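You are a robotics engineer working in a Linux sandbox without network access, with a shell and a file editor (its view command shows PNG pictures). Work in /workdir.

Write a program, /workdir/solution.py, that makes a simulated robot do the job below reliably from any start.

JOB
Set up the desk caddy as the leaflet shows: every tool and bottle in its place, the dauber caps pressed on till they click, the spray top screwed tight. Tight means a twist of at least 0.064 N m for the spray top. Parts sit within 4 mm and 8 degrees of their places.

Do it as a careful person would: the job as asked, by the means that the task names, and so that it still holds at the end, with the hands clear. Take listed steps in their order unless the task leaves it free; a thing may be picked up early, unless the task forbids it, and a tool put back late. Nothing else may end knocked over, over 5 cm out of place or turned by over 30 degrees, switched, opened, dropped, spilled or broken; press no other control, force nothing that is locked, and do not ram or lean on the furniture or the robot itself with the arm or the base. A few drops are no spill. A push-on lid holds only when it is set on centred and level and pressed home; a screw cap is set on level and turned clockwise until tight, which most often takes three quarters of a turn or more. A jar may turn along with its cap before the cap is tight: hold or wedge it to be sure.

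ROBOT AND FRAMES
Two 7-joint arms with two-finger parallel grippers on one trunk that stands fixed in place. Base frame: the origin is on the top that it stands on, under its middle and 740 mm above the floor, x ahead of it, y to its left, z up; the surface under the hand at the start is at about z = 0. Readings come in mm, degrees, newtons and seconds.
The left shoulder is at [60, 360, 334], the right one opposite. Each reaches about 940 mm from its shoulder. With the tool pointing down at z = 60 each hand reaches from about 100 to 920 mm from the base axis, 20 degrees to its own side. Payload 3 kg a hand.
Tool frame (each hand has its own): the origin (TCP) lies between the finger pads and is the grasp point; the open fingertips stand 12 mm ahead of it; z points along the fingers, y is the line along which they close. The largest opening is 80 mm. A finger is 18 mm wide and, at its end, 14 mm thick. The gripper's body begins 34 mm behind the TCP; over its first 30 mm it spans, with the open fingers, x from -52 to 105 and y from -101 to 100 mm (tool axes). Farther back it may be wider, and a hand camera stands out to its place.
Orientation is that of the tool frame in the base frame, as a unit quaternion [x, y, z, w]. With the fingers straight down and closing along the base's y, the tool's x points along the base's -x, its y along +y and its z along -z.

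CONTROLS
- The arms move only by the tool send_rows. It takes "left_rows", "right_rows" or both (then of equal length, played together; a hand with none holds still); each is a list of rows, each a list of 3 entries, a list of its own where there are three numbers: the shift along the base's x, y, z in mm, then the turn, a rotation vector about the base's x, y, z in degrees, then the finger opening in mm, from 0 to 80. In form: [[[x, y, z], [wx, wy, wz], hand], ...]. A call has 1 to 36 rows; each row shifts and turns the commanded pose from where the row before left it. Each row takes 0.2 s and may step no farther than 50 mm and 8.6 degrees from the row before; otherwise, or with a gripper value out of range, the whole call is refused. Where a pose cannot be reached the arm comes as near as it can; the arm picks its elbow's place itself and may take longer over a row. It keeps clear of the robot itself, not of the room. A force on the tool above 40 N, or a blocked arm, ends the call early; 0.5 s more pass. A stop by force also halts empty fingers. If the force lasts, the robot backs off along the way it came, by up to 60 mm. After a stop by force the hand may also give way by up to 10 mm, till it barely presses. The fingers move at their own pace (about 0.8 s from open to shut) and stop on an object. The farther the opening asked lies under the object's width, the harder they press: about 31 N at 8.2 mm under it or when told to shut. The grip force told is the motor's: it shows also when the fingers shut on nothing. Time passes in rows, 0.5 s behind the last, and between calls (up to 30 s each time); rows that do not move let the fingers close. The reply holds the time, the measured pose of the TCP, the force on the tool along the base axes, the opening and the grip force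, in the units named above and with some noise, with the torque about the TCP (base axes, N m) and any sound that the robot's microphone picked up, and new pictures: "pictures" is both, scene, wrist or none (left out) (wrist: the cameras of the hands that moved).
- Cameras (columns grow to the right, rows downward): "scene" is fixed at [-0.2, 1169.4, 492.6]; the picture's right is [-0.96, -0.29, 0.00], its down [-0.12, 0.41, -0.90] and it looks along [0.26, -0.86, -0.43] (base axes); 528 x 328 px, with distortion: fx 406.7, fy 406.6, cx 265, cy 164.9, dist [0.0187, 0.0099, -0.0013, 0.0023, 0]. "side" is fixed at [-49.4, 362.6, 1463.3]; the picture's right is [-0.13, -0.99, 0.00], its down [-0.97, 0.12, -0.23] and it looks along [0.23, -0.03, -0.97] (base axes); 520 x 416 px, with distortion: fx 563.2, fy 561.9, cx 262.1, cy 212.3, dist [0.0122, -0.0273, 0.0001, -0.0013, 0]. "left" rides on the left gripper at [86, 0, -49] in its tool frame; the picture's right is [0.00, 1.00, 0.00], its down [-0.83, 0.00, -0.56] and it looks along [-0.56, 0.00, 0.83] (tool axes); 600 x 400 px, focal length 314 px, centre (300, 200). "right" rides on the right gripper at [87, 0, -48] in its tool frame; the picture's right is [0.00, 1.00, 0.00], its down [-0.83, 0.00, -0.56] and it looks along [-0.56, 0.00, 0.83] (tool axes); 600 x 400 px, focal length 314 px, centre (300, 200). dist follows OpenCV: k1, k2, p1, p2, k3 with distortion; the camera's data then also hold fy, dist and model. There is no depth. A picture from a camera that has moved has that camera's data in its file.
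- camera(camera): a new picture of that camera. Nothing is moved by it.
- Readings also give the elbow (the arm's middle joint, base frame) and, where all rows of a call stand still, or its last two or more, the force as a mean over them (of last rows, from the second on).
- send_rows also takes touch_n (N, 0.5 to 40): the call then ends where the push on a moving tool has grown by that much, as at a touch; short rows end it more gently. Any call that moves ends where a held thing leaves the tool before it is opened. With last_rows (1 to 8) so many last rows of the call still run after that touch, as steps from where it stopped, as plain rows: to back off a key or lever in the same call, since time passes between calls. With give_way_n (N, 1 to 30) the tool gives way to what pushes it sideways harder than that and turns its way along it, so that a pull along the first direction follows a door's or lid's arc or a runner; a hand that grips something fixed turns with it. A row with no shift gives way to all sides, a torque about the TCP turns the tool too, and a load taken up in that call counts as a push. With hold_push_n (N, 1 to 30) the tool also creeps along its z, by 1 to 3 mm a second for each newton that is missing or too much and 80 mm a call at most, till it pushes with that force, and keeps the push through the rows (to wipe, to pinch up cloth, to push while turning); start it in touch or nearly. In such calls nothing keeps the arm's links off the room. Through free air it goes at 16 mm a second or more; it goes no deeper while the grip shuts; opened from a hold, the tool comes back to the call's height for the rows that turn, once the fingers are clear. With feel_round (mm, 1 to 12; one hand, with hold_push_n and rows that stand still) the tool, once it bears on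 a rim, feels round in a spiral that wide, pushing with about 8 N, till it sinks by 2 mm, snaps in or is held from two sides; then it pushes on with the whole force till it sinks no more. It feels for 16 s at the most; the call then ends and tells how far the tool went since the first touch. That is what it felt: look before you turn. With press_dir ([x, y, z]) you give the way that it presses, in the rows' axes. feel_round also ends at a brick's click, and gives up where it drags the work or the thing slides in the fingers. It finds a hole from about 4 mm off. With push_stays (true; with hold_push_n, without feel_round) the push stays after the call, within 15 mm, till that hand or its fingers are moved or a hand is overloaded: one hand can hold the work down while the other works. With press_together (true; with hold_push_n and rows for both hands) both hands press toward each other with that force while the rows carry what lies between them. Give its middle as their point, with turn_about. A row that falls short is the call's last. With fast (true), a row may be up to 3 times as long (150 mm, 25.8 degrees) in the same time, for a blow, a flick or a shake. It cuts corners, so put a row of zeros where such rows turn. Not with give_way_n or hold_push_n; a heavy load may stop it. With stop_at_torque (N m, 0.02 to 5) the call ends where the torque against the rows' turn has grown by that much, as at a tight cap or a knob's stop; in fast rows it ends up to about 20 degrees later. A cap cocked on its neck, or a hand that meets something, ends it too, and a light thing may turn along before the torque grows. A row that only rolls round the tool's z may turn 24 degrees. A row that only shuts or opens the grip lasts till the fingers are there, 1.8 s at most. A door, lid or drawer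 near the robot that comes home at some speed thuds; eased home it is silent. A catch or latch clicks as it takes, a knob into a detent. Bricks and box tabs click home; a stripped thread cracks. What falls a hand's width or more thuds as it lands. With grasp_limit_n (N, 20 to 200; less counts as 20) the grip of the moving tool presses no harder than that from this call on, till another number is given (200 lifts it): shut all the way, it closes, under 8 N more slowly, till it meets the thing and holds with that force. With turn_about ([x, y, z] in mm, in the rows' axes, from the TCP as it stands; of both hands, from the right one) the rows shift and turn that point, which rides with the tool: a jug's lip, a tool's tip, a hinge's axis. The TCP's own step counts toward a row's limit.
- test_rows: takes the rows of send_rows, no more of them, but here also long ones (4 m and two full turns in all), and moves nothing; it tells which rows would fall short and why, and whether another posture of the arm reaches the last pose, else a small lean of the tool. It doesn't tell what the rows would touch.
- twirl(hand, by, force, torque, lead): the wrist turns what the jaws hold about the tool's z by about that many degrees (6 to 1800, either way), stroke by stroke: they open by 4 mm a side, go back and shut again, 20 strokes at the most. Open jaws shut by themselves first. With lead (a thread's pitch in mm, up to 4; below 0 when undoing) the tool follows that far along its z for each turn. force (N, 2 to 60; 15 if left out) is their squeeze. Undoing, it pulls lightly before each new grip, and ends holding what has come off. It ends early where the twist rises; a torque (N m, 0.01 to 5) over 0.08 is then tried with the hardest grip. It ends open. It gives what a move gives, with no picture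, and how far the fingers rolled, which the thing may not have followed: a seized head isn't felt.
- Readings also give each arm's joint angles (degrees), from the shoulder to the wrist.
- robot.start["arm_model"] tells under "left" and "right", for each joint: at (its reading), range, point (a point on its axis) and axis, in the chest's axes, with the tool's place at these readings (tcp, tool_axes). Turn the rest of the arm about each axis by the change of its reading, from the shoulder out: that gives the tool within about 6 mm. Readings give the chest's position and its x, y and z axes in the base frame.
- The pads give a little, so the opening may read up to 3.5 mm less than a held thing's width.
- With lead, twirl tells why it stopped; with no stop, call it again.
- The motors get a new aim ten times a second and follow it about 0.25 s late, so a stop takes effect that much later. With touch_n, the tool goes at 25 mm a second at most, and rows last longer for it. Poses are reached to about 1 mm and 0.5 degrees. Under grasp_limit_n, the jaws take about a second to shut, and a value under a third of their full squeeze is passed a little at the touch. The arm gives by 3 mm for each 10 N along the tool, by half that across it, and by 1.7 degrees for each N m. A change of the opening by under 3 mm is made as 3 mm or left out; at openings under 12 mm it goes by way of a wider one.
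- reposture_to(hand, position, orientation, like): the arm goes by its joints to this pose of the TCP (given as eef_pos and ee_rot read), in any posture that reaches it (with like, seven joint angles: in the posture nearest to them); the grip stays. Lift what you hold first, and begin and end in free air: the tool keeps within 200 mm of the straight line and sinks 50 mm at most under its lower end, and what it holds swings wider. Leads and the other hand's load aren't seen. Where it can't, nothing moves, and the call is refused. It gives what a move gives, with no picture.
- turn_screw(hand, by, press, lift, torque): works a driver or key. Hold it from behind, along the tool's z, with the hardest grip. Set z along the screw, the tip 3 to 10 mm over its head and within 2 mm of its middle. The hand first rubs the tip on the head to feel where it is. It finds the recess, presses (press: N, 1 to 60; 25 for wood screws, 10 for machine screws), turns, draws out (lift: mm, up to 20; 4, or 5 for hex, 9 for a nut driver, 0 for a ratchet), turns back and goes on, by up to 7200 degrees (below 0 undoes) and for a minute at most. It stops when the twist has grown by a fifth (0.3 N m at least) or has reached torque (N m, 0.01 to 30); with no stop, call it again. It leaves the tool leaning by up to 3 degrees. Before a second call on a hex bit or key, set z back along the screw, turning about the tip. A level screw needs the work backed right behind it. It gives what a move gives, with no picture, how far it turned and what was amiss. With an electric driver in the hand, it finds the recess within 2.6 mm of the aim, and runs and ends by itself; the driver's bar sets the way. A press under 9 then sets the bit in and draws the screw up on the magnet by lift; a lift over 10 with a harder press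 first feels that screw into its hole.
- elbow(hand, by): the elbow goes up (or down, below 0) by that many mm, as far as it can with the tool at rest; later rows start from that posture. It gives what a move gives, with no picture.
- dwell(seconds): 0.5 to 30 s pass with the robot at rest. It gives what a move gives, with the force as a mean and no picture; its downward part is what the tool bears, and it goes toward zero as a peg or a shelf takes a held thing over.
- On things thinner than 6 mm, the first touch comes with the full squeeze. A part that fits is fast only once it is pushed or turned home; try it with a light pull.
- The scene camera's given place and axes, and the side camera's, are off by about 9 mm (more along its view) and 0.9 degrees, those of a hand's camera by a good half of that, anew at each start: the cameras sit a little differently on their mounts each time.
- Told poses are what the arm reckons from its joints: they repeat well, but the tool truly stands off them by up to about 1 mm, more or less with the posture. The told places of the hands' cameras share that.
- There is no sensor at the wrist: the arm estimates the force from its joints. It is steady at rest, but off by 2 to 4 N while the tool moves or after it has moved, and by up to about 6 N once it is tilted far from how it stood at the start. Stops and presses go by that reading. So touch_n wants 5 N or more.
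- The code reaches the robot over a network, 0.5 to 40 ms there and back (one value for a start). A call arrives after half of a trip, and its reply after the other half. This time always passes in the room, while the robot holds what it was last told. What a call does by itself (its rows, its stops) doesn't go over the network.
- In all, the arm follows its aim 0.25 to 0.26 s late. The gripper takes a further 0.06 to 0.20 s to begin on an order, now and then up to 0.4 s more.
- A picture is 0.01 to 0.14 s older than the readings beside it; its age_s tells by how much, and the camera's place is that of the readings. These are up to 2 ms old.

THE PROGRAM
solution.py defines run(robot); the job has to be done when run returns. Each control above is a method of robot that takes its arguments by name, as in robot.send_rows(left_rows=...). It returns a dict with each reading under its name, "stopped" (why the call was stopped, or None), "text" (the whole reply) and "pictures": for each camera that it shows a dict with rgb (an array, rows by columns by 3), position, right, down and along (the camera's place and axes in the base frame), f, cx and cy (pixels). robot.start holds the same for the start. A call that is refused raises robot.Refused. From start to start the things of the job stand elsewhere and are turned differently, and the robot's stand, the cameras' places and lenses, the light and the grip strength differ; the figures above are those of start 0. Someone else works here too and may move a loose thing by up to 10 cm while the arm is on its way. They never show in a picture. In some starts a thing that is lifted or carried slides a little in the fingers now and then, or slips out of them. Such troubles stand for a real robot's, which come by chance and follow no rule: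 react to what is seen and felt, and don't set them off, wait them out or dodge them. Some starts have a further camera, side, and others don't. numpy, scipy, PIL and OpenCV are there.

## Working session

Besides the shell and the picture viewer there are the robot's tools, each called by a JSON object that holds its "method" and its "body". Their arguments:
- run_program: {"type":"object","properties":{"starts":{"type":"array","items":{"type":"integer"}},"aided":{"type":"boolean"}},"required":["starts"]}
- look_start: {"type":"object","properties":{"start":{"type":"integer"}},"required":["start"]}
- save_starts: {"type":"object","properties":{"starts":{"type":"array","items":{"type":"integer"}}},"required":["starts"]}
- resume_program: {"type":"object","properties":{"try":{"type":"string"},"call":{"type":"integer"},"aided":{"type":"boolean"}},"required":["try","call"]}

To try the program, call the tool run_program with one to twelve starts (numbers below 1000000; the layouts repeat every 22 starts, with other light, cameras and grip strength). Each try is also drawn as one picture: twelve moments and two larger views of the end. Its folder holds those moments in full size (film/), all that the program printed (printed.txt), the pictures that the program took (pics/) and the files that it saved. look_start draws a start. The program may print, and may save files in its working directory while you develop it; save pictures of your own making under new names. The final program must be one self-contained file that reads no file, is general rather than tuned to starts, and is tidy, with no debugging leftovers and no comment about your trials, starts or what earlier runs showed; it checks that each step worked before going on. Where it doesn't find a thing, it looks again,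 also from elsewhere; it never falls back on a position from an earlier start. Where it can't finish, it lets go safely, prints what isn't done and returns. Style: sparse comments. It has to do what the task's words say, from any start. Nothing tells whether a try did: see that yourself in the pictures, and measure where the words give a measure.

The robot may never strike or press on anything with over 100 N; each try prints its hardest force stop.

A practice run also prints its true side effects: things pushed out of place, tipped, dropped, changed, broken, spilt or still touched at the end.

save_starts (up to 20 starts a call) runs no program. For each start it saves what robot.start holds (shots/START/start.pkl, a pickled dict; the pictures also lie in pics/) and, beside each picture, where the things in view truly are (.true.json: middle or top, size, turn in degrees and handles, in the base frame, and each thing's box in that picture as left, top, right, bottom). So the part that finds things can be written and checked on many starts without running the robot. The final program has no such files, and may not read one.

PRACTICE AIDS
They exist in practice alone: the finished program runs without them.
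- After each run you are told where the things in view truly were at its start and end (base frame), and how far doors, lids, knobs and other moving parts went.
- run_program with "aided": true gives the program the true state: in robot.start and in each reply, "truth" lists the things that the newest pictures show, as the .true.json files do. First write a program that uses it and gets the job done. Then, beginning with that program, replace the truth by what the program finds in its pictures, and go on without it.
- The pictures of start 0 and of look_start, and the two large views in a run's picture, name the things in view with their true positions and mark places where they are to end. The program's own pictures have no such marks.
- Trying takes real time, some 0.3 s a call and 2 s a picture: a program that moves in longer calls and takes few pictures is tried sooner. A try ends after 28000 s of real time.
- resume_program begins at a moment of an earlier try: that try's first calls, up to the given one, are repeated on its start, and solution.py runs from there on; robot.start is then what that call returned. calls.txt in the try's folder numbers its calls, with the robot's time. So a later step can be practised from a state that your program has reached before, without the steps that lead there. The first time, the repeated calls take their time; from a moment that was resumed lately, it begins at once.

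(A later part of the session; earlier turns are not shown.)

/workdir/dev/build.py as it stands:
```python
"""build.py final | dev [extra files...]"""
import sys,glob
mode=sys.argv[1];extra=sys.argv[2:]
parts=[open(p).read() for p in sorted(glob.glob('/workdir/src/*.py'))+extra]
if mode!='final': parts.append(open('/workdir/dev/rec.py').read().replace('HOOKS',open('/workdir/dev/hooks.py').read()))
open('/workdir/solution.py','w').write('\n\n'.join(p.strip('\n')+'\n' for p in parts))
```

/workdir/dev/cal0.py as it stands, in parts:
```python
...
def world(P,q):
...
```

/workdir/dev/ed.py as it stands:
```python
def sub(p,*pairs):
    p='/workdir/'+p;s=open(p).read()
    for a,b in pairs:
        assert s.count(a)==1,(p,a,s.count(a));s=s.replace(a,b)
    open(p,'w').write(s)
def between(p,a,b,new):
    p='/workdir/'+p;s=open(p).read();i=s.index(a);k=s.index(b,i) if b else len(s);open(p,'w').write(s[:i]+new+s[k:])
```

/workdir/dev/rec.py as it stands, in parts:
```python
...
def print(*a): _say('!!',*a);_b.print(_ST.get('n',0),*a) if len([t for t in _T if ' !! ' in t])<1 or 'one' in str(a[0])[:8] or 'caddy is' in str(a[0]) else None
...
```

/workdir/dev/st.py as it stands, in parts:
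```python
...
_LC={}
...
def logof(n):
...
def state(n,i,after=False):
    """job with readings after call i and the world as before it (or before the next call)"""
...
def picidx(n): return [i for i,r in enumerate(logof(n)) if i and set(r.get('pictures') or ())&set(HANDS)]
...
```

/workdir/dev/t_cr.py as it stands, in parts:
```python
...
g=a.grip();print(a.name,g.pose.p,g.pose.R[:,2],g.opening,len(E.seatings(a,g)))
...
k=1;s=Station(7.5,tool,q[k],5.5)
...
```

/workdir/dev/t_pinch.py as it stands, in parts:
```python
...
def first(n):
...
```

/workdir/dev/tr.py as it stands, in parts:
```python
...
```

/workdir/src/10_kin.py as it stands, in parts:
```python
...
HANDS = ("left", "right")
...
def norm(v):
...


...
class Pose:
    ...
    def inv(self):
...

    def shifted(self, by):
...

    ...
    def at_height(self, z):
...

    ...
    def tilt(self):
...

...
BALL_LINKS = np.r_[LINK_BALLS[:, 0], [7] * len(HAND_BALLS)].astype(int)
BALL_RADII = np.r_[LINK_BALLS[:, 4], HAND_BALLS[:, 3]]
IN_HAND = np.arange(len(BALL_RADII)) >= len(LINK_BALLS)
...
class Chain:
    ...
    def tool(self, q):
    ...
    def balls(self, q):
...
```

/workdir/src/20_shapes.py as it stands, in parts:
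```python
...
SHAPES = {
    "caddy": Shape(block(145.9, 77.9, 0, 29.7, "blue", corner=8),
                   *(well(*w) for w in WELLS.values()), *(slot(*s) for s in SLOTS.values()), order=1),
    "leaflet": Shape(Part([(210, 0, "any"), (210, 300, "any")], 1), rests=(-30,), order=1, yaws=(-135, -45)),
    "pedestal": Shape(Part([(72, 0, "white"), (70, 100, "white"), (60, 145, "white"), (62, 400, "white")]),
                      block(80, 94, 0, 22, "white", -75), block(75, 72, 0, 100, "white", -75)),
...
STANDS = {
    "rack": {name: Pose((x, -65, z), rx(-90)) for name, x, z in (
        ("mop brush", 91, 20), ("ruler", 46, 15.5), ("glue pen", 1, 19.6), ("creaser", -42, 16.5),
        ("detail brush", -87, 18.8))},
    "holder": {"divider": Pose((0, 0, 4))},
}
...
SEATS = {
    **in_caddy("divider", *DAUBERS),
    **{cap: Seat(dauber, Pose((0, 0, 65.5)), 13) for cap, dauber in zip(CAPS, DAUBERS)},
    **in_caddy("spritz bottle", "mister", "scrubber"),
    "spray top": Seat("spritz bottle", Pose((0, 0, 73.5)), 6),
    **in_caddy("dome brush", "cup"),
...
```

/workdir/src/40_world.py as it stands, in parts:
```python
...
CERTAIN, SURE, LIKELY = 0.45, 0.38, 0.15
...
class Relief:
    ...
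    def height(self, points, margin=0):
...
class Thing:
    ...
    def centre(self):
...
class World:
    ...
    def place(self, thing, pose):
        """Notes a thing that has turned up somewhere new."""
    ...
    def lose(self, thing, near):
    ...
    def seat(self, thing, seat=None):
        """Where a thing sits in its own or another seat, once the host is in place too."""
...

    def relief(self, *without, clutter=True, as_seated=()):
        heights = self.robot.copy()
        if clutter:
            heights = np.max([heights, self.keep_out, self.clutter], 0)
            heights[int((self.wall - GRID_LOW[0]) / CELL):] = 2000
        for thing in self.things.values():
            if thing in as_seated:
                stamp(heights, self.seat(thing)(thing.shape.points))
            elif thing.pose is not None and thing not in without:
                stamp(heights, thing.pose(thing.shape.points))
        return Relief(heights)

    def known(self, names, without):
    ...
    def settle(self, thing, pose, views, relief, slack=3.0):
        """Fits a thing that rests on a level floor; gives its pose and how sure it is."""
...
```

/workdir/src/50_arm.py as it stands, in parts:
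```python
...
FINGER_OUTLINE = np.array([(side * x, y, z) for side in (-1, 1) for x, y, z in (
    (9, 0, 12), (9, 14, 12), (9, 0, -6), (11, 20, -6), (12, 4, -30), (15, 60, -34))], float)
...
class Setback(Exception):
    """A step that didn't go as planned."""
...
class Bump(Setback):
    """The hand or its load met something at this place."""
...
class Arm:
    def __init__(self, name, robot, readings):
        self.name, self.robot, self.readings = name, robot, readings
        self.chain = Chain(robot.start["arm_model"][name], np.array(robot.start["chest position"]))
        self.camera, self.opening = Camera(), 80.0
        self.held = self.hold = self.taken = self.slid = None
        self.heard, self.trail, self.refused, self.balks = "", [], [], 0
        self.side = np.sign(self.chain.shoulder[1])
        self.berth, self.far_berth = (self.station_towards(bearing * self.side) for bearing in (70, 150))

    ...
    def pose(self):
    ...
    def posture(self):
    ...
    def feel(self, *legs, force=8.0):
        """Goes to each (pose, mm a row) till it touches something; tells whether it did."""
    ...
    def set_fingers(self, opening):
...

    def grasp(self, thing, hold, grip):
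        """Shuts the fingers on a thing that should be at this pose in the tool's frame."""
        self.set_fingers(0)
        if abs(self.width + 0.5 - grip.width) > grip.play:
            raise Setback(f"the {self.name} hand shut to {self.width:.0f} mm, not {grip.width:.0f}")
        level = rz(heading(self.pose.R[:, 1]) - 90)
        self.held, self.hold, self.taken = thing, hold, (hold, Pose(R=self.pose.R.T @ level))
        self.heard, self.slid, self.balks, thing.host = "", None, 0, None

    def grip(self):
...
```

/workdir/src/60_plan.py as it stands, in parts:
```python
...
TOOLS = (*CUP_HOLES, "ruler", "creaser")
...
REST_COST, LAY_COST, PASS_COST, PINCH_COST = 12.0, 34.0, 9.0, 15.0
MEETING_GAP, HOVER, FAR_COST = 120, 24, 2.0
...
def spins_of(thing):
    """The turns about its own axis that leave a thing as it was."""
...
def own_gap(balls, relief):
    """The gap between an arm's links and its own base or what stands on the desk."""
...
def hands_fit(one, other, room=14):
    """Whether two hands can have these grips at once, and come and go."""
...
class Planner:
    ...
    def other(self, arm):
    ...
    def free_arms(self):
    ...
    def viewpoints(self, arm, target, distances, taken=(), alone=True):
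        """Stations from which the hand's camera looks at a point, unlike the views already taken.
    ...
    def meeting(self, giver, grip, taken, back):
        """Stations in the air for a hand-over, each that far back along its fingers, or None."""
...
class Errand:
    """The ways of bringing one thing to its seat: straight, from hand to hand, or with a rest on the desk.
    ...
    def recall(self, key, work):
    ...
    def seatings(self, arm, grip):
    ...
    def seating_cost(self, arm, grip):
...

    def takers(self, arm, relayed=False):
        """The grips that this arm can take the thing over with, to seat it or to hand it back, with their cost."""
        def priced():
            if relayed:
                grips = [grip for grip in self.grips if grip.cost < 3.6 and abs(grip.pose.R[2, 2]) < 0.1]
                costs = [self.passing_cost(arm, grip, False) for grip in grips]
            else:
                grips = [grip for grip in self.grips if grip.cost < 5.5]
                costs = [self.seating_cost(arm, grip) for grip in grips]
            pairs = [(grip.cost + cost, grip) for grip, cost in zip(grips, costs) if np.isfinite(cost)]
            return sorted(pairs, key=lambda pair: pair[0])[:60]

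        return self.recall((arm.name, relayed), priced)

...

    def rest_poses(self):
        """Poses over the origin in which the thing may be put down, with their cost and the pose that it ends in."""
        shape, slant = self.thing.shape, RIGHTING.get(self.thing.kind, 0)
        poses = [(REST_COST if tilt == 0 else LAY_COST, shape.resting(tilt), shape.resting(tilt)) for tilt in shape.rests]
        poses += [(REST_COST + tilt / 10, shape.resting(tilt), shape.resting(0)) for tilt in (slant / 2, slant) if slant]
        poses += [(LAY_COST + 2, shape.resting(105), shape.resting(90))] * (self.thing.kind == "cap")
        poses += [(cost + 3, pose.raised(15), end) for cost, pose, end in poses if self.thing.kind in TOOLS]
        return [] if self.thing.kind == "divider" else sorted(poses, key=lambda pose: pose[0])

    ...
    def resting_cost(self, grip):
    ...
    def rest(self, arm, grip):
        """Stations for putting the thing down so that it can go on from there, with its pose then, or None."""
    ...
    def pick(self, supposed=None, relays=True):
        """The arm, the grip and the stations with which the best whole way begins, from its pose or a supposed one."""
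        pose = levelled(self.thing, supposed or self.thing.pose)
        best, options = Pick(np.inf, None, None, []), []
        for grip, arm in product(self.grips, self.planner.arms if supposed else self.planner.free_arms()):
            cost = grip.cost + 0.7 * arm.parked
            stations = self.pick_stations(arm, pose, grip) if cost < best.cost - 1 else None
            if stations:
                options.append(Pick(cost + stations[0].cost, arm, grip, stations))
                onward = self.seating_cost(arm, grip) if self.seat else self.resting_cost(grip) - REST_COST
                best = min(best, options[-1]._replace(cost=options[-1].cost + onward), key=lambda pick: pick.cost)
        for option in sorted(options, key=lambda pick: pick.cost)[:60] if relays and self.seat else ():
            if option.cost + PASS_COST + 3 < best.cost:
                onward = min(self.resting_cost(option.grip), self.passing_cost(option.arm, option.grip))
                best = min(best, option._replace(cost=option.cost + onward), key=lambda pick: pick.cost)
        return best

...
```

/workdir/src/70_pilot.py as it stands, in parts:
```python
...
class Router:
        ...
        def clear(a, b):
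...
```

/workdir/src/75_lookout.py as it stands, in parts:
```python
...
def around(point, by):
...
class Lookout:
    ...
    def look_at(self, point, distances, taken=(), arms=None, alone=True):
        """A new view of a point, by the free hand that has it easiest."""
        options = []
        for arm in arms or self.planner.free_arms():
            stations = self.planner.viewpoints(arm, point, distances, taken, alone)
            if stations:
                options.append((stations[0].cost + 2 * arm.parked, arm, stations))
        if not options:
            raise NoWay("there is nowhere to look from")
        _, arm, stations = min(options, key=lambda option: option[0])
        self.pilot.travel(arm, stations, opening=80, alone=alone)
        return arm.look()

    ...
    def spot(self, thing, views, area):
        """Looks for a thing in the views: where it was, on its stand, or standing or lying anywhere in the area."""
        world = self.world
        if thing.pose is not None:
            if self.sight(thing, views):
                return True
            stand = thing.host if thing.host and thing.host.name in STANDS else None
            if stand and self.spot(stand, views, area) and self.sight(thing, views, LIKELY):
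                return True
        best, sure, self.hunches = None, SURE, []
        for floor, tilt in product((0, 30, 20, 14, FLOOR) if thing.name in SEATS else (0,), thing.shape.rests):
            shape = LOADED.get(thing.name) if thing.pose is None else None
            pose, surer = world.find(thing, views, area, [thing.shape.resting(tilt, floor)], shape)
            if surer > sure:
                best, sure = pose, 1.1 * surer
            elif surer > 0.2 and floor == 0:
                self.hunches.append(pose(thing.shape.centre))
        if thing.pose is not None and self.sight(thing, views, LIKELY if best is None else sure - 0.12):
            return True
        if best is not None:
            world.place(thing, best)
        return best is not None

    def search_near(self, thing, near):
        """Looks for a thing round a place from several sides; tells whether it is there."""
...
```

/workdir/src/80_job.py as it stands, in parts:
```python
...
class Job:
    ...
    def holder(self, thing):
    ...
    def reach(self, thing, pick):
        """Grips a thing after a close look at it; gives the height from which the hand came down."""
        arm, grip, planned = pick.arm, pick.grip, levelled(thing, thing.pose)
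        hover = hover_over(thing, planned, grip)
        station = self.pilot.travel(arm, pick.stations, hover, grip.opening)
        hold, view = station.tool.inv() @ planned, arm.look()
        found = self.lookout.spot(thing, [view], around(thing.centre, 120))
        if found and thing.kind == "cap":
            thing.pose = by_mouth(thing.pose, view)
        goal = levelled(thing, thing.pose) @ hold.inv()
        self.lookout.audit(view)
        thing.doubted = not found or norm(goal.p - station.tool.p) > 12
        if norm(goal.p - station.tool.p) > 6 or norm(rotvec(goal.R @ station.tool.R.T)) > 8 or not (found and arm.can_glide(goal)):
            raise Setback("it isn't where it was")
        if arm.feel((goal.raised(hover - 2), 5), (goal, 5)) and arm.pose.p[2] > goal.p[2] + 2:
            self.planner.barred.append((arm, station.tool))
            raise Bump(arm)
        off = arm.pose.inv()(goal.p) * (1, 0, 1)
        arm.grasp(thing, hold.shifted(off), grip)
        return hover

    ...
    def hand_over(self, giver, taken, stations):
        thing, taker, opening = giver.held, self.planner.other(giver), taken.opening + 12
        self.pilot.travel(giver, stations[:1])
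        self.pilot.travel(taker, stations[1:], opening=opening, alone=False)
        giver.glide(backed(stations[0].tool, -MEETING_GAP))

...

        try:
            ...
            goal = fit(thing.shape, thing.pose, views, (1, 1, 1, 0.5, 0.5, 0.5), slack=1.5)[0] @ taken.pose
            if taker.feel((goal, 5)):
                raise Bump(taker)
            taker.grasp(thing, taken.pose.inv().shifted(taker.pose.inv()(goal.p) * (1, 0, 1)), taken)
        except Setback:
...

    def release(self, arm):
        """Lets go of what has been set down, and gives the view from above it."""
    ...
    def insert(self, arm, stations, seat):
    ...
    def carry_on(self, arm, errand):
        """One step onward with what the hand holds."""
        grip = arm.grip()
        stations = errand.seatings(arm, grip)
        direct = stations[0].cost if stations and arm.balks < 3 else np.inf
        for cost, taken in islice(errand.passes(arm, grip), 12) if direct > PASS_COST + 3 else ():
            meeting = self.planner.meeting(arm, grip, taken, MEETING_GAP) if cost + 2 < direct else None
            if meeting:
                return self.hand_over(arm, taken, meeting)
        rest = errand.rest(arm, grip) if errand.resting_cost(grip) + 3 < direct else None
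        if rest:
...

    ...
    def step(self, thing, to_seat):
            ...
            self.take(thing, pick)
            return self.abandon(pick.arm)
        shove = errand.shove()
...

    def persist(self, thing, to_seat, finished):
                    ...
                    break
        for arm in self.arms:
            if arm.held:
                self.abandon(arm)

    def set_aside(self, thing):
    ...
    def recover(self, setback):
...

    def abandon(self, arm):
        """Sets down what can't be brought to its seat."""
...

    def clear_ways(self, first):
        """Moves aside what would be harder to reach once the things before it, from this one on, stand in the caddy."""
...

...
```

```bash
cd /workdir && export OMP_NUM_THREADS=1 && cat >> dev/t_cr.py <<'E'
for q in (s.posture,qq):
    b=a.chain.balls(q[None])[0];k=np.flatnonzero((BALL_LINKS>=4)&~IN_HAND)
    for m in (0,20):
      h=np.where(BALL_RADII[k]<50,R.relief.height(b[k],54+m),R.relief.height(b[k],66+m));g=b[k,2]-.9*BALL_RADII[k]-h;i=g.argmin();print(m,k[i],BALL_LINKS[k[i]],b[k[i]],BALL_RADII[k[i]],h[i],g[i])
E
python dev/t_cr.py | tail -4; for r in runs/04[3-5]*; do grep -E "!! .*finds no way" $r/trace.txt | uniq | sed "s/^/$(basename $r) /" | cut -c1-90; done | awk '{k=$1" "$5" "$6" "$7" "$8; c[k]++; if(!(k in f)) f[k]=$2} END{for(k in c) print k, "@"f[k], "x"c[k]}' | sort
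```

```text
0 13 4 [218.8 -76.6 269.2] 58.0 170.0 47.043665177983655
20 13 4 [218.8 -76.6 269.2] 58.0 280.0 -62.956334822016345
0 13 4 [232.  -79.  299.2] 58.0 280.0 -32.996457859748205
20 13 4 [232.  -79.  299.2] 58.0 280.0 -32.996457859748205
043_start382 mister: the left hand @373 x2
043_start382 pink dauber: the left @183 x1
043_start383 creaser: the right hand @675 x1
043_start387 ruler: the left hand @689 x1
044_start396 ruler: the right hand @991 x3
044_start397 first cap: the left @68 x1
045_start410 ruler: the right hand @646 x3
045_start426 ruler: the left hand @845 x1
045_start431 ruler: the left hand @769 x1
045_start436 creaser: the right hand @835 x2
045_start437 creaser: the right hand @907 x2
```

```bash
cd /workdir && export OMP_NUM_THREADS=1 && grep -n "grasp\|\.grip(" dev/hooks.py dev/rec.py | head; python - <<'E'
import sys; sys.path.insert(0,'dev')
from ed import *
sub('src/50_arm.py',('''    def grasp(self, thing, hold, grip):
        """Shuts the fingers on a thing that should be at this pose in the tool's frame."""
        self.set_fingers(0)
''','''    def grasp(self, thing, hold, goal, grip):
        """Shuts the fingers on a thing that would have this pose in the tool's frame, were the tool at its goal."""
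        self.meant, hold = grip._replace(pose=hold.inv()), hold.shifted(self.pose.inv()(goal.p) * (1, 0, 1))
        self.set_fingers(0)
'''),("self.held = self.hold = self.taken = self.slid = None","self.held = self.hold = self.meant = self.taken = self.slid = None"))
sub('src/80_job.py',('''        off = arm.pose.inv()(goal.p) * (1, 0, 1)
        arm.grasp(thing, hold.shifted(off), grip)
''','''        arm.grasp(thing, hold, goal, grip)
'''),("taker.grasp(thing, taken.pose.inv().shifted(taker.pose.inv()(goal.p) * (1, 0, 1)), taken)","taker.grasp(thing, taken.pose.inv(), goal, taken)"),
('''        stations = errand.seatings(arm, grip)
        direct =''','''        as_meant = norm(grip.pose(FINGER_OUTLINE) - arm.meant.pose(FINGER_OUTLINE)).max() < 4
        stations = errand.seatings(arm, grip) or (errand.seatings(arm, arm.meant) if as_meant else [])
        direct ='''))
between('src/60_plan.py',"    def takers(self, arm, relayed=False):","    def rest_poses(self):",'''    def takers(self, arm, relays):
        """The grips that this arm can take the thing over with, and their cost, with so many more passes to come."""
        def priced():
            if relays:
                grips = [grip for grip in self.grips if grip.cost < 3.6 and abs(grip.pose.R[2, 2]) < 0.1]
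                costs = [self.passing_cost(arm, grip, [relays - 1]) for grip in grips]
            else:
                grips = [grip for grip in self.grips if grip.cost < 5.5]
                costs = [self.seating_cost(arm, grip) for grip in grips]
            pairs = [(grip.cost + cost, grip) for grip, cost in zip(grips, costs) if np.isfinite(cost)]
            return sorted(pairs, key=lambda pair: pair[0])[:60]

        return self.recall((arm.name, relays), priced)

    def passes(self, arm, grip, relays=(0, 1, 2)):
        """Grips for the other hand to take the thing over with, the best first."""
        for count in relays if self.seat and self.thing.kind in TOOLS else ():
            for (cost, taker), spin in product(self.takers(self.planner.other(arm), count), spins_of(self.thing)[::3]):
                turned = taker._replace(pose=Pose(R=spin) @ taker.pose)
                if hands_fit(grip, turned):
                    yield cost + PASS_COST, turned

    def passing_cost(self, arm, grip, relays):
        return next(self.passes(arm, grip, relays), (np.inf,))[0]

''')
sub('src/60_plan.py',("self.passing_cost(option.arm, option.grip))","self.passing_cost(option.arm, option.grip, (0, 1)))"))
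E
python dev/build.py dev; cat > dev/t_cr.py <<'E'
import sys,time; sys.path.insert(0,'/workdir/dev')
from st import *
np.set_printoptions(suppress=True,precision=1,linewidth=200)
n='045_start437'
d=lambda g:(g.pose.p.round().tolist(),g.pose.R[:,2].round(1).tolist())
for i in (960,810):
    j=state(n,i,True);P=j.planner;W=j.world;t=W['creaser'];a=j.holder(t);E=Errand(P,t,W.seat(t))
    g=a.grip();t0=time.time()
    while True:
        print(a.name,d(g),E.seating_cost(a,g),E.resting_cost(g),round(time.time()-t0))
        if np.isfinite(E.seating_cost(a,g)): break
        o=list(islice(E.passes(a,g),12))
        if not o: break
        a.hold=g.pose.inv();a.held=t
        print('   ',[(round(c),bool(P.meeting(a,g,k,MEETING_GAP))) for c,k in o[:6]]);g=o[0][1];a=P.other(a)
E
python dev/t_cr.py
```

```text
right ([-0.0, 0.0, 100.0], [-0.5, 0.0, -0.9]) inf inf 0
right ([0.0, -0.0, 105.0], [-0.5, 0.0, -0.9]) inf inf 0
```

```bash
cd /workdir && export OMP_NUM_THREADS=1 && python - <<'E'
import sys; sys.path.insert(0,'dev')
from ed import *
between('src/60_plan.py',"    def takers(self, arm, relays):","    def rest_poses(self):",'''    def takers(self, arm, aim):
        """The grips that this arm can take the thing over with, to "seat", "pass" or "rest" it, with their cost."""
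        def priced():
            grips = [grip for grip in self.grips if grip.cost < 3.6 and abs(grip.pose.R[2, 2]) < 0.1]
            if aim == "rest":
                costs = [self.resting_cost(grip) for grip in grips]
            elif aim == "pass":
                costs = [self.passing_cost(arm, grip, ["seat"]) for grip in grips]
            else:
                grips = [grip for grip in self.grips if grip.cost < 5.5]
                costs = [self.seating_cost(arm, grip) for grip in grips]
            pairs = [(grip.cost + cost, grip) for grip, cost in zip(grips, costs) if np.isfinite(cost)]
            return sorted(pairs, key=lambda pair: pair[0])[:60]

        return self.recall((arm.name, aim), priced)

    def passes(self, arm, grip, aims):
        """Grips for the other hand to take the thing over with, the best first."""
        for aim in aims if self.thing.kind in TOOLS else ():
            for (cost, taker), spin in product(self.takers(self.planner.other(arm), aim), spins_of(self.thing)[::3]):
                turned = taker._replace(pose=Pose(R=spin) @ taker.pose)
                if hands_fit(grip, turned):
                    yield cost + PASS_COST, turned

    def passing_cost(self, arm, grip, aims=("seat", "pass")):
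        return next(self.passes(arm, grip, aims), (np.inf,))[0]

''')
sub('src/60_plan.py',("self.passing_cost(option.arm, option.grip, (0, 1)))","self.passing_cost(option.arm, option.grip))"))
sub('src/80_job.py',('''        for cost, taken in islice(errand.passes(arm, grip), 12) if direct > PASS_COST + 3 else ():
''','''        resting = errand.resting_cost(grip)
        aims = ["seat", "pass"] * bool(errand.seat) + ["rest"] * (resting == np.inf)
        for cost, taken in islice(errand.passes(arm, grip, aims), 12) if direct > PASS_COST + 3 else ():
'''),("if errand.resting_cost(grip) + 3 < direct else None","if resting + 3 < direct else None"))
between('src/80_job.py',"    def abandon(self, arm):","    def clear_ways(self, first):",'''    def abandon(self, thing):
        """Sets down what can't be brought to its seat."""
        for _ in range(4):
            try:
                if arm := self.holder(thing):
                    self.carry_on(arm, Errand(self.planner, thing))
            except Setback as setback:
                self.recover(setback)
        if arm := self.holder(thing):
            with suppress(Setback):
                arm.feel((arm.pose.at_height(10), 5))
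                self.release(arm)
            arm.held = None
            self.world.lose(thing, arm.pose.p)

''')
sub('src/80_job.py',("return self.abandon(pick.arm)","return self.abandon(thing)"),('''        for arm in self.arms:
            if arm.held:
                self.abandon(arm)
''','''        self.abandon(thing)
'''))
E
cat dev/hooks.py | head -70
```

```text
_wrap(Job,'take',lambda s,t,p:f'{t.name} {p.arm.name} {_gd(p.grip.pose)} c{p.cost:.1f} at {_pd(t.pose)}')
_wrap(Job,'insert',lambda s,a,st,seat:f'{a.held.name} {a.name} {_gd(a.hold.inv())} c{st[0].cost:.1f}')
_wrap(Job,'hand_over',lambda s,a,g,st:f'{a.held.name} {a.name} {_gd(a.hold.inv())} -> {_gd(g.pose)}')
_wrap(Job,'put_down',lambda s,a,st,p:f'{a.held.name} {a.name} {_pd(p)}')
_wrap(Job,'shove',lambda s,t,a,st,sh:f'{t.name} {a.name} {sh.round()}')
_wrap(Job,'abandon',lambda s,a:a.held.name)
_wrap(Job,'press',lambda s,c:c.name)
_wrap(Job,'set_aside',lambda s,c:c.name)
_wrap(Job,'screw',lambda s,a:'',lambda s,r,a:(s.world['spray top'].fast,np.round([np.mean(s.world['spray top'].twists[k:k+8]) for k in range(0,len(s.world['spray top'].twists),8)],2)))
_wrap(Job,'aim',None,lambda s,r,a,seat:f'{(r[0].p-a.pose.p).round(1)} {rotvec(r[0].R@a.pose.R.T).round(1)} {r[1]}')
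_wrap(Lookout,'seek',lambda s,t,*a:t.name,lambda s,r,t,*a:_pd(t.pose))
_wrap(Lookout,'inspect',lambda s:'')
_wrap(Lookout,'calibrate',None,lambda s,r,*a:str([np.r_[x.camera.error.p,rotvec(x.camera.error.R)].round(1).tolist() for x in s.arms])+_pd(s.world['caddy'].pose))
_wrap(World,'find',None,lambda s,r,t,*a,**k:f'{t.name} {_pd(r[0])} {r[1]:.2f}')
_sight=Lookout.sight
def _sight2(s,t,v,*a):
    p0=t.pose;pose,sure=s.world.settle(t,t.pose,v,s.world.relief(t,clutter=False))
    _say('  sight',t.name,(pose(t.shape.centre)-p0(t.shape.centre)).round(1),'%.1f'%twist(pose.R@p0.R.T),'%.2f'%sure);return _sight(s,t,v,*a)
Lookout.sight=_sight2
_ch=Lookout.check_hold
def _ch2(s,a,v,*x,**k):
    h0,t0=a.taken[0],a.taken;r=_ch(s,a,v,*x,**k);t=a.held;rel=s.world.relief(t,clutter=False)
    _say('  hold',(a.taken[1].R.T@(a.hold.p-h0.p)).round(1),rotvec(a.hold.R@h0.R.T).round(1),'like %.2f'%s.world.likeness(t,t.pose,v,rel)[0],'own' if v[0].camera is a.camera else 'wit%d'%len(v),'w',a.width,'SLID'*(a.taken is not t0),'suspect %s'%(a.taken[1].R.T@(a.slid.p-h0.p)).round(1) if a.slid else '');return r
Lookout.check_hold=_ch2
_wrap(Arm,'feel',None,lambda s,r,*l,**k:f'{r} left {(s.pose.p-l[-1][0].p).round(1)} F{s.reading("contact_force").round()}')
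_wrap(Arm,'bear',None,lambda s,r,*l,**k:f'{s.pose.p.round(1)} F{s.reading("contact_force").round()} Tz{s.reading("wrist_torque")[2]}')
_wrap(Pilot,'travel',None,lambda s,r,a,*l,**k:f'{a.name} {a.pose.p.round()} c{r.cost:.1f} q{a.posture.round().astype(int).tolist()}')
_wrap(Lookout,'audit',None,lambda s,r,v:[t.name for t in s.world.things.values() if t.doubted])
```

```bash
cd /workdir && export OMP_NUM_THREADS=1 && sed -i "s/_wrap(Job,'abandon',lambda s,a:a.held.name)/_wrap(Job,'put_back',lambda s,a:a.held.name)/" dev/hooks.py && python dev/build.py dev && python dev/tr.py 045_start426 | grep -vE "(dauber|cap|bottle|mister|scrubber|dome|glue|detail|mop).* c[0-9]|snap|press" | cut -c1-130; python dev/tr.py 045_start426 82 112 | grep -v ' find ' | cut -c1-150
```

```text
64 set_aside spray top
64 take spray top right s6 b-106 y-89 c19.1 at [455.8 -55.3 15. ] y162.5 t105
81 abandon spray top
81 put_down spray top right [463.6 260. 15. ] y90.0 t105
87 take divider right s68 b0 y0 c1.5 at [ 478.6 -177.8 4. ] y98.9 t0
94 !! divider: it slipped out of the right hand
97 seek divider
103 !! divider: no hand gets at it
207 !! second cap: it won't go in
216 seek second cap
298 !! mister: it has shifted in the fingers
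320 seek mister
348 take spray top left s16 b75 y0 c26.0 at [463.6 265.5 15. ] y81.9 t105
355 put_down spray top left [480. 260. 0.] y0.0 t0
367 take spray top left s18 b0 y0 c2.0 at [479.3 270.5 0. ] y-0.0 t0
374 insert spray top left s18 b-0 y90 c1.0
385 screw 
601 take cup left s62 b0 y0 c1.0 at [459.6 54.9 -0. ] y-136.4 t0
613 insert cup left s62 b-1 y0 c1.0
620 seek cup
708 !! mop brush: it isn't where it was
709 seek mop brush
744 take creaser right s83 b-68 y90 c10.3 at [281.8 269.2 16.5] y176.5 t90
757 insert creaser right s83 b-68 y90 c3.6
766 refused reposture_to it found no way there; nothing moved
793 take ruler left s136 b60 y-90 c8.7 at [194. 275.6 15.5] y176.4 t90
811 !! ruler: it isn't where it was
812 take ruler left s82 b60 y-90 c9.4 at [192.8 283.2 15.5] y177.7 t90
819 insert ruler left s82 b60 y-90 c1.6
845 !! ruler: the left hand finds no way there
845 put_down ruler left [553. 373. 1.5] y135.0 t90
855 take ruler left s80 b-90 y90 c27.4 at [553.3 372.1 1.5] y134.7 t90
858 !! ruler: it isn't where it was
859 take ruler left s80 b-90 y90 c27.4 at [550.3 366.8 1.5] y134.7 t90
866 hand_over ruler left s80 b-90 y90 -> s120 b15 y90
882 !! ruler: the right hand met something
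...
83  travel right [470. 260. 57.] c0.0 q[62, 55, -7, 75, 6, 50, 58]
84  hold [-0.1 -0. -0.3] [ 0. -0. 0.] like 0.57 own w 22.1 
85  feel True left [-0.1 0.5 4.3] F[ 0. -2. 1.]
87  sight spray top [-0.7 2.8 0. ] -8.1 0.51
87 take divider right s68 b0 y0 c1.5 at [ 478.6 -177.8 4. ] y98.9 t0
89  travel right [ 477. -178. 103.] c1.3 q[56, 12, -30, 146, 15, 24, 94]
90  sight divider [-0.1 1.6 0. ] -0.0 0.73
92  feel False left [0.8 0.1 0.2] F[-1. -0. 1.]
94 !! divider: it slipped out of the right hand
97 seek divider
99  travel right [ 495. -234. 178.] c6.5 q[42, 1, -35, 146, 60, 46, 50]
102  travel right [ 390. -108. 205.] c8.8 q[48, -11, -11, 152, -4, 38, 86]
103  seek [ 646.5 -290.7 31.5] y93.7 t90
103 !! divider: no hand gets at it
103 take black dauber right s55 b0 y0 c0.4 at [ 594.4 -400.1 0. ] y-0.0 t0
105  travel right [ 594. -401. 98.] c0.0 q[22, 23, -25, 130, 18, 31, -17]
106  sight black dauber [-1.3 0.1 0. ] -0.0 0.67
108  feel False left [ 0.4 0.8 -0.4] F[-1. -2. 1.]
110  hold [ 0.6 0.1 -0.2] [-0. -0.4 0. ] like 0.69 own w 33.8 
110 insert black dauber right s55 b0 y0 c0.4
112  travel right [351. -86. 109.] c0.4 q[50, 3, -6, 156, 1, 21, 42]
```

```bash
cd /workdir && export OMP_NUM_THREADS=1 && python dev/tr.py 045_start426 94 103 | grep  ' find ' | cut -c1-150; python dev/tr.py 045_start426 793 915 | grep -v ' find ' | cut -c1-150; python dev/sv.py 4 0.6 045_start426:90-103:divider,holder 045_start426:805-818:ruler
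```

```text
103  find divider [ 628.1 -305.9 0. ] y150.9 t0 0.39
103  find divider [ 679.8 -325.3 1.5] y86.9 t90 0.18
103  find divider [550.1 -6.4 30. ] y97.8 t0 0.29
103  find divider [ 646.5 -290.7 31.5] y93.7 t90 0.48
103  find divider [ 610.1 -282. 20. ] y-24.2 t0 0.34
103  find divider [ 651.9 -290.2 21.5] y88.7 t90 0.44
103  find divider [ 610.6 -289.7 14. ] y150.4 t0 0.34
103  find divider [ 639.5 -284.1 15.5] y87.7 t90 0.46
103  find divider [ 599.4 -286.7 6. ] y149.9 t0 0.38
103  find divider [ 669.4 -268. 7.5] y34.4 t90 0.08
793 take ruler left s136 b60 y-90 c8.7 at [194. 275.6 15.5] y176.4 t90
802  travel right [ 203. -754. 380.] c0.0 q[-69, -24, -1, 137, 0, 68, 0]
810  travel left [185. 140. 39.] c4.3 q[62, 10, 3, 162, -24, 38, -186]
811  sight ruler [1.1 7.3 0. ] 0.6 0.45
811  sight rack [-0.6 1. 0. ] 0.8 0.46
811  sight ruler [0.9 7.2 0. ] 0.5 0.48
811 !! ruler: it isn't where it was
812 take ruler left s82 b60 y-90 c9.4 at [192.8 283.2 15.5] y177.7 t90
814  travel left [190. 201. 39.] c5.8 q[57, 6, 0, 170, -32, 33, -184]
815  sight ruler [1.7 0. 0. ] -1.2 0.66
817  feel False left [ 0.3 -0.3 -0.2] F[-4. -3. 0.]
819  hold [0. 0. 0.] [0. 0. 0.] like 0.00 own w 21.3 
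819 insert ruler left s82 b60 y-90 c1.6
828  test row 2 (row 2: the arm would meet the robot's body; short by 16.0 mm and 0.0 de
829  test row 17 (row 17: the arm would meet the robot's body; short by 13.0 mm and 0.0 
830  test row 17 (row 17: the arm would meet the robot's body; short by 15.0 mm and 0.0 
831  test row 17 (row 17: the arm would meet the robot's body; short by 15.0 mm and 0.0 
835  test row 2 (row 2: the arm would meet the robot's body; short by 13.0 mm and 0.0 de
836  test row 17 (row 17: the arm would meet the robot's body; short by 15.0 mm and 0.0 
837  test row 17 (row 17: the arm would meet the robot's body; short by 13.0 mm and 0.0 
838  test row 17 (row 17: the arm would meet the robot's body; short by 12.0 mm and 0.0 
842  test row 2 (row 2: the arm would meet the robot's body; short by 13.0 mm and 0.0 de
843  test row 17 (row 17: the arm would meet the robot's body; short by 15.0 mm and 0.0 
844  test row 17 (row 17: the arm would meet the robot's body; short by 13.0 mm and 0.0 
845  test row 17 (row 17: the arm would meet the robot's body; short by 13.0 mm and 0.0 
845 !! ruler: the left hand finds no way there
845 put_down ruler left [553. 373. 1.5] y135.0 t90
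851  travel left [495. 315. 59.] c1.5 q[74, 36, -49, 155, 21, -8, 56]
852  hold [0. 0. 0.] [0. 0. 0.] like 0.00 own w 21.3 
853  feel True left [ 0.2 -0.1 15. ] F[-1. -3. 0.]
855  sight ruler [-0.3 -0.6 0. ] -0.3 0.70
855 take ruler left s80 b-90 y90 c27.4 at [553.3 372.1 1.5] y134.7 t90
857  travel left [497. 317. 33.] c8.0 q[-60, 41, 55, 140, -71, 35, -81]
858  sight ruler [-2.9 -5.3 0. ] 0.0 0.83
858 !! ruler: it isn't where it was
859 take ruler left s80 b-90 y90 c27.4 at [550.3 366.8 1.5] y134.7 t90
861  travel left [494. 311. 32.] c8.0 q[-59, 41, 54, 141, -71, 34, -80]
862  sight ruler [0.3 0.5 0. ] -0.0 0.83
864  feel False left [0.2 0.4 0.4] F[-1. -2. 0.]
866  hold [0. 0. 0.] [0. 0. 0.] like 0.66 own w 20.8 
866 hand_over ruler left s80 b-90 y90 -> s120 b15 y90
868  travel left [509. 84. 276.] c0.0 q[-52, 44, 78, 118, 11, 68, -62]
873  travel right [ 467. -138. 274.] c0.0 q[56, -5, -48, 143, 71, 70, 85]
876  hold [-8.2 -0.5 -1.2] [-0.2 -6.5 -0.4] like 0.83 wit2 w 20.8 SLID 
880  feel True left [ 2.4 -4.3 2.1] F[-1. -4. 2.]
882 !! ruler: the right hand met something
882 seek caddy
885 refused reposture_to it found no way there; nothing moved
896  travel left [205. 756. 380.] c0.0 q[-69, -24, -1, 136, 0, 68, 0]
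898  travel right [349. -82. 194.] c6.6 q[63, -6, -30, 148, 35, 54, 47]
901  travel right [ 410. -212. 166.] c9.7 q[48, 14, -51, 146, 70, 87, 20]
902  sight caddy [0.7 0.4 0. ] -0.2 0.87
902  seek [310.5 -70.9 -0. ] y-90.6 t0
902 hand_over ruler left s89 b-83 y90 -> s134 b15 y90
907  travel right [ 204. -754. 380.] c0.0 q[-68, -24, -1, 136, -1, 68, 1]
909  odd {'heard': 'thud'}
909 !! ruler: it slipped out of the left hand
911 seek ruler
```

View /workdir/view/a.png

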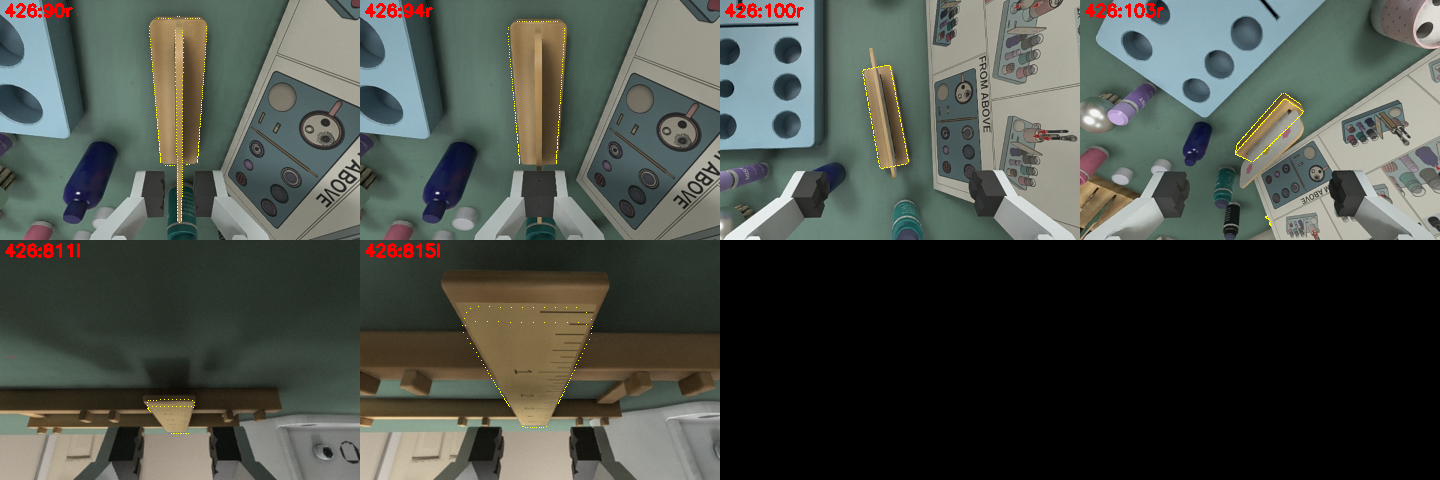

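```bash
cd /workdir && export OMP_NUM_THREADS=1 && grep -l "robot's body" runs/04*/trace.txt runs/03[6-9]*/trace.txt | while read f; do echo $(basename $(dirname $f)) $(grep "robot's body" $f | awk '{print $1}' | uniq | tr '\n' ' ' | cut -c1-70); done; sed -n '/^LINK_BALLS/,/^IN_HAND/p' src/10_kin.py; grep -n "test row" dev/rec.py dev/hooks.py; cat > dev/t_body.py <<'E'
import sys,time; sys.path.insert(0,'/workdir/dev')
from st import *
np.set_printoptions(suppress=True,precision=0,linewidth=200)
n='045_start426'
j=state(n,819,True);P=j.planner;W=j.world;t=W['ruler'];a=j.holder(t);E=Errand(P,t,W.seat(t))
for s in E.seatings(a,a.grip()):
    b=a.chain.balls(s.posture[None])[0];print(s.cost,s.tool.p,s.posture,own_gap(b[None],E.relief))
    M=SHAPES['mast'].points[::5]
    for k in range(13,len(b)):
        d=norm(M-b[k]);
        if d.min()-BALL_RADII[k]<70: print(k,BALL_LINKS[k],b[k],BALL_RADII[k],round(d.min()-BALL_RADII[k]),M[d.argmin()])
L=logof(n);print(L[829]['text'][:600])
E
python dev/t_body.py
```

```text
040_start373 701 702 703 704 708 709 710 711 715 716 717 718
044_start406 172
044_start410 79
045_start426 828 829 830 831 835 836 837 838 842 843 844 845
036_start290 193 198 203 208
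036_start296 397
036_start297 160 165 166 167 168 169 170 171 172 173 178 179 180 181 182 183 184 18
036_start299 103 104
036_start300 65 70 71 72 73
036_start301 193 194 195 196 197 198 199 204 205 206 207 208 209 210 215 216 217 21
036_start308 188 193 198 203 881 886 891 896
036_start309 65 66 67 68 73 74 75 76 81 82 83 84 89 107 108 109 120 131 132 133
037_start314 281
037_start317 512 513
038_start332 719 723 724 725 726 727 728 729 730 731 732 733 734 735 736
038_start335 749
038_start336 332 333 334 346 348 364 365
038_start337 522 523 530
038_start350 458
LINK_BALLS = np.array([
    (0, 0, 0, -304, 80), (0, -85, 0, -290, 85), (0, 0, 0, -260, 80), (0, 0, 0, -216, 77), (1, 0, 0, -140, 56),
    (1, 0, -35, -70, 54), (1, 0, -68, 0, 65), (2, 0, 68, 0, 65), (2, 0, 35, 70, 62), (2, 0, 0, 140, 60),
    (3, 0, 0, 215, 58), (3, 40, 30, 275, 56), (3, 82, 55, 316, 58), (4, 82, -55, 316, 58),
    (4, 35, -30, 365, 56), (4, 0, 0, 420, 58), (5, 0, 0, 475, 56), (5, 0, 50, 535, 42), (5, 0, 80, 590, 34),
    (5, 0, 85, 645, 36), (5, 0, 78, 700, 52), (6, 0, 0, 700, 54), (6, -50, 0, 690, 48), (6, -88, 0, 680, 48),
    (7, -88, 0, 745, 46), (7, -88, 0, 780, 46)], float)
# centre in the tool's frame, radius
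HAND_BALLS = np.array([(0, 0, -10, 28), (0, 70, -70, 40), (0, -70, -70, 40), (0, 25, -70, 40), (0, -25, -70, 40),
                       (90, 0, -66, 28), (50, 0, -80, 24), (-35, 0, -64, 24)], float)
BALL_LINKS = np.r_[LINK_BALLS[:, 0], [7] * len(HAND_BALLS)].astype(int)
BALL_RADII = np.r_[LINK_BALLS[:, 4], HAND_BALLS[:, 3]]
IN_HAND = np.arange(len(BALL_RADII)) >= len(LINK_BALLS)
1.6390484133216294 [247. -19.  88.] [ 85.  17.  -3. 147. -89.  58. -18.] [21.]
22 6 [ 77.  -6. 228.] 48.0 53 [-21.  -1. 204.]
23 6 [ 50. -18. 202.] 48.0 22 [-17.  -4. 189.]
24 7 [107. -18. 169.] 46.0 26 [ 70. -21. 107.]
25 7 [137. -18. 152.] 46.0 34 [ 71. -21. 106.]
left hand would fall short: row 17 (row 17: the arm would meet the robot's body; short by 13.0 mm and 0.0 degrees; no clear posture reaches the last pose from here; it does with the tool turned by [8.0, 0.0, 13.0] degrees about the base axes)
```

```bash
cd /workdir && export OMP_NUM_THREADS=1 && cat > dev/t_body2.py <<'E'
import sys,time; sys.path.insert(0,'/workdir/dev')
from st import *
import st
np.set_printoptions(suppress=True,precision=0,linewidth=200)
from scipy.spatial import cKDTree
M=SHAPES['mast'].points;rodT=cKDTree(M[M[:,2]>108][::3]);footT=cKDTree(M[M[:,2]<=108])
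res=[]
for run in sorted(glob.glob('/workdir/runs/04[3-5]*')):
    n=run.split('/')[-1];L=logof(n);j=state(n,1)
    for a in j.arms:
        idx=[i for i,x in enumerate(L) if a.name+'_joint angles' in x]
        Q=np.array([L[i][a.name+'_joint angles'] for i in idx]);B=a.chain.balls(Q)[:,13:26]
        for tag,T in (('rod',rodT),('foot',footT)):
            g=T.query(B,distance_upper_bound=130)[0]-BALL_RADII[13:26];k=np.unravel_index(g.argmin(),g.shape)
            if g[k]<48: res.append((tag,round(g[k]),n[-3:],a.name,idx[k[0]],13+k[1],B[k].round().tolist()))
    st._LC.clear()
for r in sorted(res): print(*r)
E
python dev/t_body2.py
```

```text
foot 14 429 left 786 23 [11.0, 81.0, 138.0]
foot 16 417 left 157 20 [129.0, -16.0, 143.0]
foot 26 426 right 791 23 [71.0, -17.0, 181.0]
foot 30 401 left 210 25 [139.0, -35.0, 141.0]
foot 32 397 left 646 23 [135.0, 31.0, 154.0]
foot 33 412 left 215 20 [83.0, 13.0, 191.0]
foot 35 402 left 366 25 [45.0, -101.0, 140.0]
foot 37 385 left 241 25 [134.0, -11.0, 161.0]
foot 37 399 left 327 20 [114.0, -64.0, 175.0]
foot 37 402 right 154 20 [82.0, 41.0, 194.0]
foot 38 433 left 164 20 [65.0, -39.0, 196.0]
foot 44 393 right 250 25 [153.0, -20.0, 141.0]
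foot 45 433 right 306 25 [156.0, -4.0, 138.0]
foot 45 437 right 285 25 [154.0, -22.0, 141.0]
foot 47 378 left 973 23 [129.0, -3.0, 182.0]
foot 47 389 right 327 25 [158.0, -1.0, 140.0]
rod 8 399 left 299 20 [-12.0, -67.0, 283.0]
rod 8 412 left 622 18 [-65.0, 47.0, 480.0]
rod 12 406 left 174 18 [-37.0, -53.0, 360.0]
rod 16 382 left 719 18 [-51.0, 63.0, 393.0]
rod 16 417 left 872 16 [-13.0, 26.0, 463.0]
rod 17 386 left 136 20 [36.0, -9.0, 262.0]
rod 17 429 left 767 23 [-68.0, 87.0, 217.0]
rod 19 378 left 168 20 [25.0, -35.0, 288.0]
rod 19 385 left 623 20 [37.0, -34.0, 239.0]
rod 19 400 left 178 20 [26.0, -31.0, 289.0]
rod 19 416 left 118 20 [35.0, -43.0, 233.0]
rod 20 403 left 320 20 [10.0, 31.0, 359.0]
rod 22 376 left 262 20 [37.0, -2.0, 283.0]
rod 25 430 left 758 21 [46.0, 49.0, 214.0]
rod 26 406 right 631 20 [-18.0, 93.0, 273.0]
rod 27 387 left 96 20 [-20.0, -91.0, 302.0]
rod 27 416 right 707 16 [-55.0, -86.0, 515.0]
rod 27 426 right 721 15 [-3.0, -19.0, 483.0]
rod 28 412 right 130 15 [-56.0, -96.0, 483.0]
rod 28 420 left 618 20 [23.0, -59.0, 287.0]
rod 28 433 right 291 17 [-11.0, 45.0, 410.0]
rod 28 438 right 813 16 [-85.0, -108.0, 356.0]
rod 29 386 right 183 21 [-2.0, 95.0, 227.0]
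rod 34 420 right 520 20 [54.0, -28.0, 245.0]
rod 34 438 left 122 20 [45.0, -51.0, 245.0]
rod 36 433 left 164 20 [65.0, -39.0, 196.0]
rod 37 426 left 650 18 [-17.0, 39.0, 452.0]
rod 38 397 right 321 20 [40.0, 52.0, 284.0]
rod 38 431 left 107 20 [12.0, -19.0, 442.0]
rod 39 384 left 150 20 [-4.0, -102.0, 255.0]
rod 39 403 right 234 17 [16.0, 29.0, 376.0]
rod 39 427 left 240 20 [52.0, -53.0, 238.0]
rod 42 382 right 223 20 [29.0, 73.0, 287.0]
rod 42 402 left 366 23 [31.0, -79.0, 237.0]
rod 44 383 left 133 20 [70.0, -24.0, 226.0]
rod 44 402 right 40 15 [10.0, -18.0, 504.0]
rod 45 400 right 630 20 [66.0, -27.0, 245.0]
```

```bash
cd /workdir && export OMP_NUM_THREADS=1 && python - <<'E'
import sys; sys.path.insert(0,'dev')
from ed import *
sub('src/75_lookout.py',('''        best, sure, self.hunches = None, SURE, []
        for floor, tilt in''','''        best, sure, self.hunches = None, SURE, []
        for berth in world.sockets(thing) if thing.pose is None else ():
            pose, surer = world.settle(thing, berth, views, world.relief(clutter=False), 5)
            if surer > max(sure, CERTAIN):
                best, sure = pose, 1.1 * surer
        for floor, tilt in'''.replace('berth','socket')),
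('''        if best is not None:
            world.place(thing, best)
''','''        if best is not None:
            world.place(thing, best)
            if thing.kind in ("cap", "spray top") and best.p[2] > 60:
                thing.host = world[SEATS[thing.name].host]
'''),
('''        for arm in arms or self.planner.free_arms():
            stations = self.planner.viewpoints(arm, point, distances, taken, alone)
''','''        alone = alone and not any(arm.held for arm in self.arms)
        for arm in arms or self.planner.free_arms():
            stations = self.planner.viewpoints(arm, point, distances, taken, alone)
'''))
sub('src/40_world.py',('''    def relief(self, *without, clutter=True, as_seated=()):''','''    def sockets(self, thing):
        """The poses that a thing has if it has fallen back onto its stand or into its seat."""
        poses = [stand.pose @ STANDS[stand.name][thing.name] for stand in self.known(STANDS, thing)
                 if thing.name in STANDS[stand.name]]
        host = thing.name in SEATS and self[SEATS[thing.name].host]
        return poses + ([self.seat(thing)] if host and (host.seated or host.name == "caddy") else [])

    def relief(self, *without, clutter=True, as_seated=()):'''))
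sub('src/80_job.py',('''            if taker.feel((goal, 5)):
                raise Bump(taker)
''','''            if taker.feel((goal, 5)):
                raise Setback("the other hand touched it too soon")
'''))
E
python dev/build.py dev; cat > dev/t_sp.py <<'E'
"""t_sp.py run:lo-hi:name:reach  replays spot() on logged pictures"""
import sys,time; sys.path.insert(0,'/workdir/dev')
from st import *
import st
for c in sys.argv[1:]:
    n,r,name,*rest=c.split(':');lo,hi=map(int,r.split('-'))
    V=[state(n,i,True).view for i in picidx(n) if lo<=i<=hi];j=state(n,[i for i in picidx(n) if i<=hi][-1]);W=j.world;t=W[name]
    near=t.centre if t.pose is not None else j.arms[HANDS.index(rest[0])].pose.p if rest and rest[0] in HANDS else np.array([float(x) for x in rest[0].split(',')]+[0])
    if t.pose is None: t.last_place=near
    f=W.find;notes=[]
    def find(t,v,a,rests,s):
        r=f(t,v,a,rests,s)
        if r[1]>.3: notes.append((r[0](t.shape.centre).round().tolist(),round(float(r[1]),2)))
        return r
    W.find=find;t0=time.time()
    ok=j.lookout.spot(t,V,around(near,120 if len(V)==1 else 200+t.shape.reach));print(c,len(V),ok,t.pose is not None and (t.centre.round(),round(t.pose.tilt())),notes,round(time.time()-t0));st._LC.clear()
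E
python dev/t_sp.py 045_start426:98-103:divider:479,-178 "045_start410:90-103:spray top" 045_start437:365-365:scrubber 045_start437:384-384:scrubber
```

```text
045_start426:98-103:divider:479,-178 2 True (array([ 480., -179.,   44.]), 0) [] 2
045_start410:90-103:spray top 2 True (array([158., 352.,  11.]), 105) [([158.0, 352.0, 11.0], 0.55), ([164.0, 347.0, 17.0], 0.34)] 2
045_start437:365-365:scrubber 1 True (array([638., 270.,  31.]), 0) [([641.0, 255.0, 17.0], 0.3)] 1
045_start437:384-384:scrubber 1 True (array([639., 271.,  31.]), 0) [] 1
```

```bash
cd /workdir && export OMP_NUM_THREADS=1 && (timeout 560 python dev/t_stock2.py 045 > /tmp/s1.txt 2>&1 &) ; timeout 560 python dev/t_stock2.py 044 > /tmp/s2.txt 2>&1; sleep 5; cat /tmp/s1.txt /tmp/s2.txt
```

```text
Traceback (most recent call last):
  File "/workdir/dev/t_stock2.py", line 30, in <module>
    try: j,T=stock(n)
             ~~~~~^^^
  File "/workdir/dev/t_stock2.py", line 24, in stock
    j.lookout.take_stock();T={}
    ~~~~~~~~~~~~~~~~~~~~^^
TypeError: Lookout.take_stock() missing 1 required positional argument: 'scatter'
Traceback (most recent call last):
  File "/workdir/dev/t_stock2.py", line 30, in <module>
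    try: j,T=stock(n)
             ~~~~~^^^
  File "/workdir/dev/t_stock2.py", line 24, in stock
    j.lookout.take_stock();T={}
    ~~~~~~~~~~~~~~~~~~~~^^
TypeError: Lookout.take_stock() missing 1 required positional argument: 'scatter'
```

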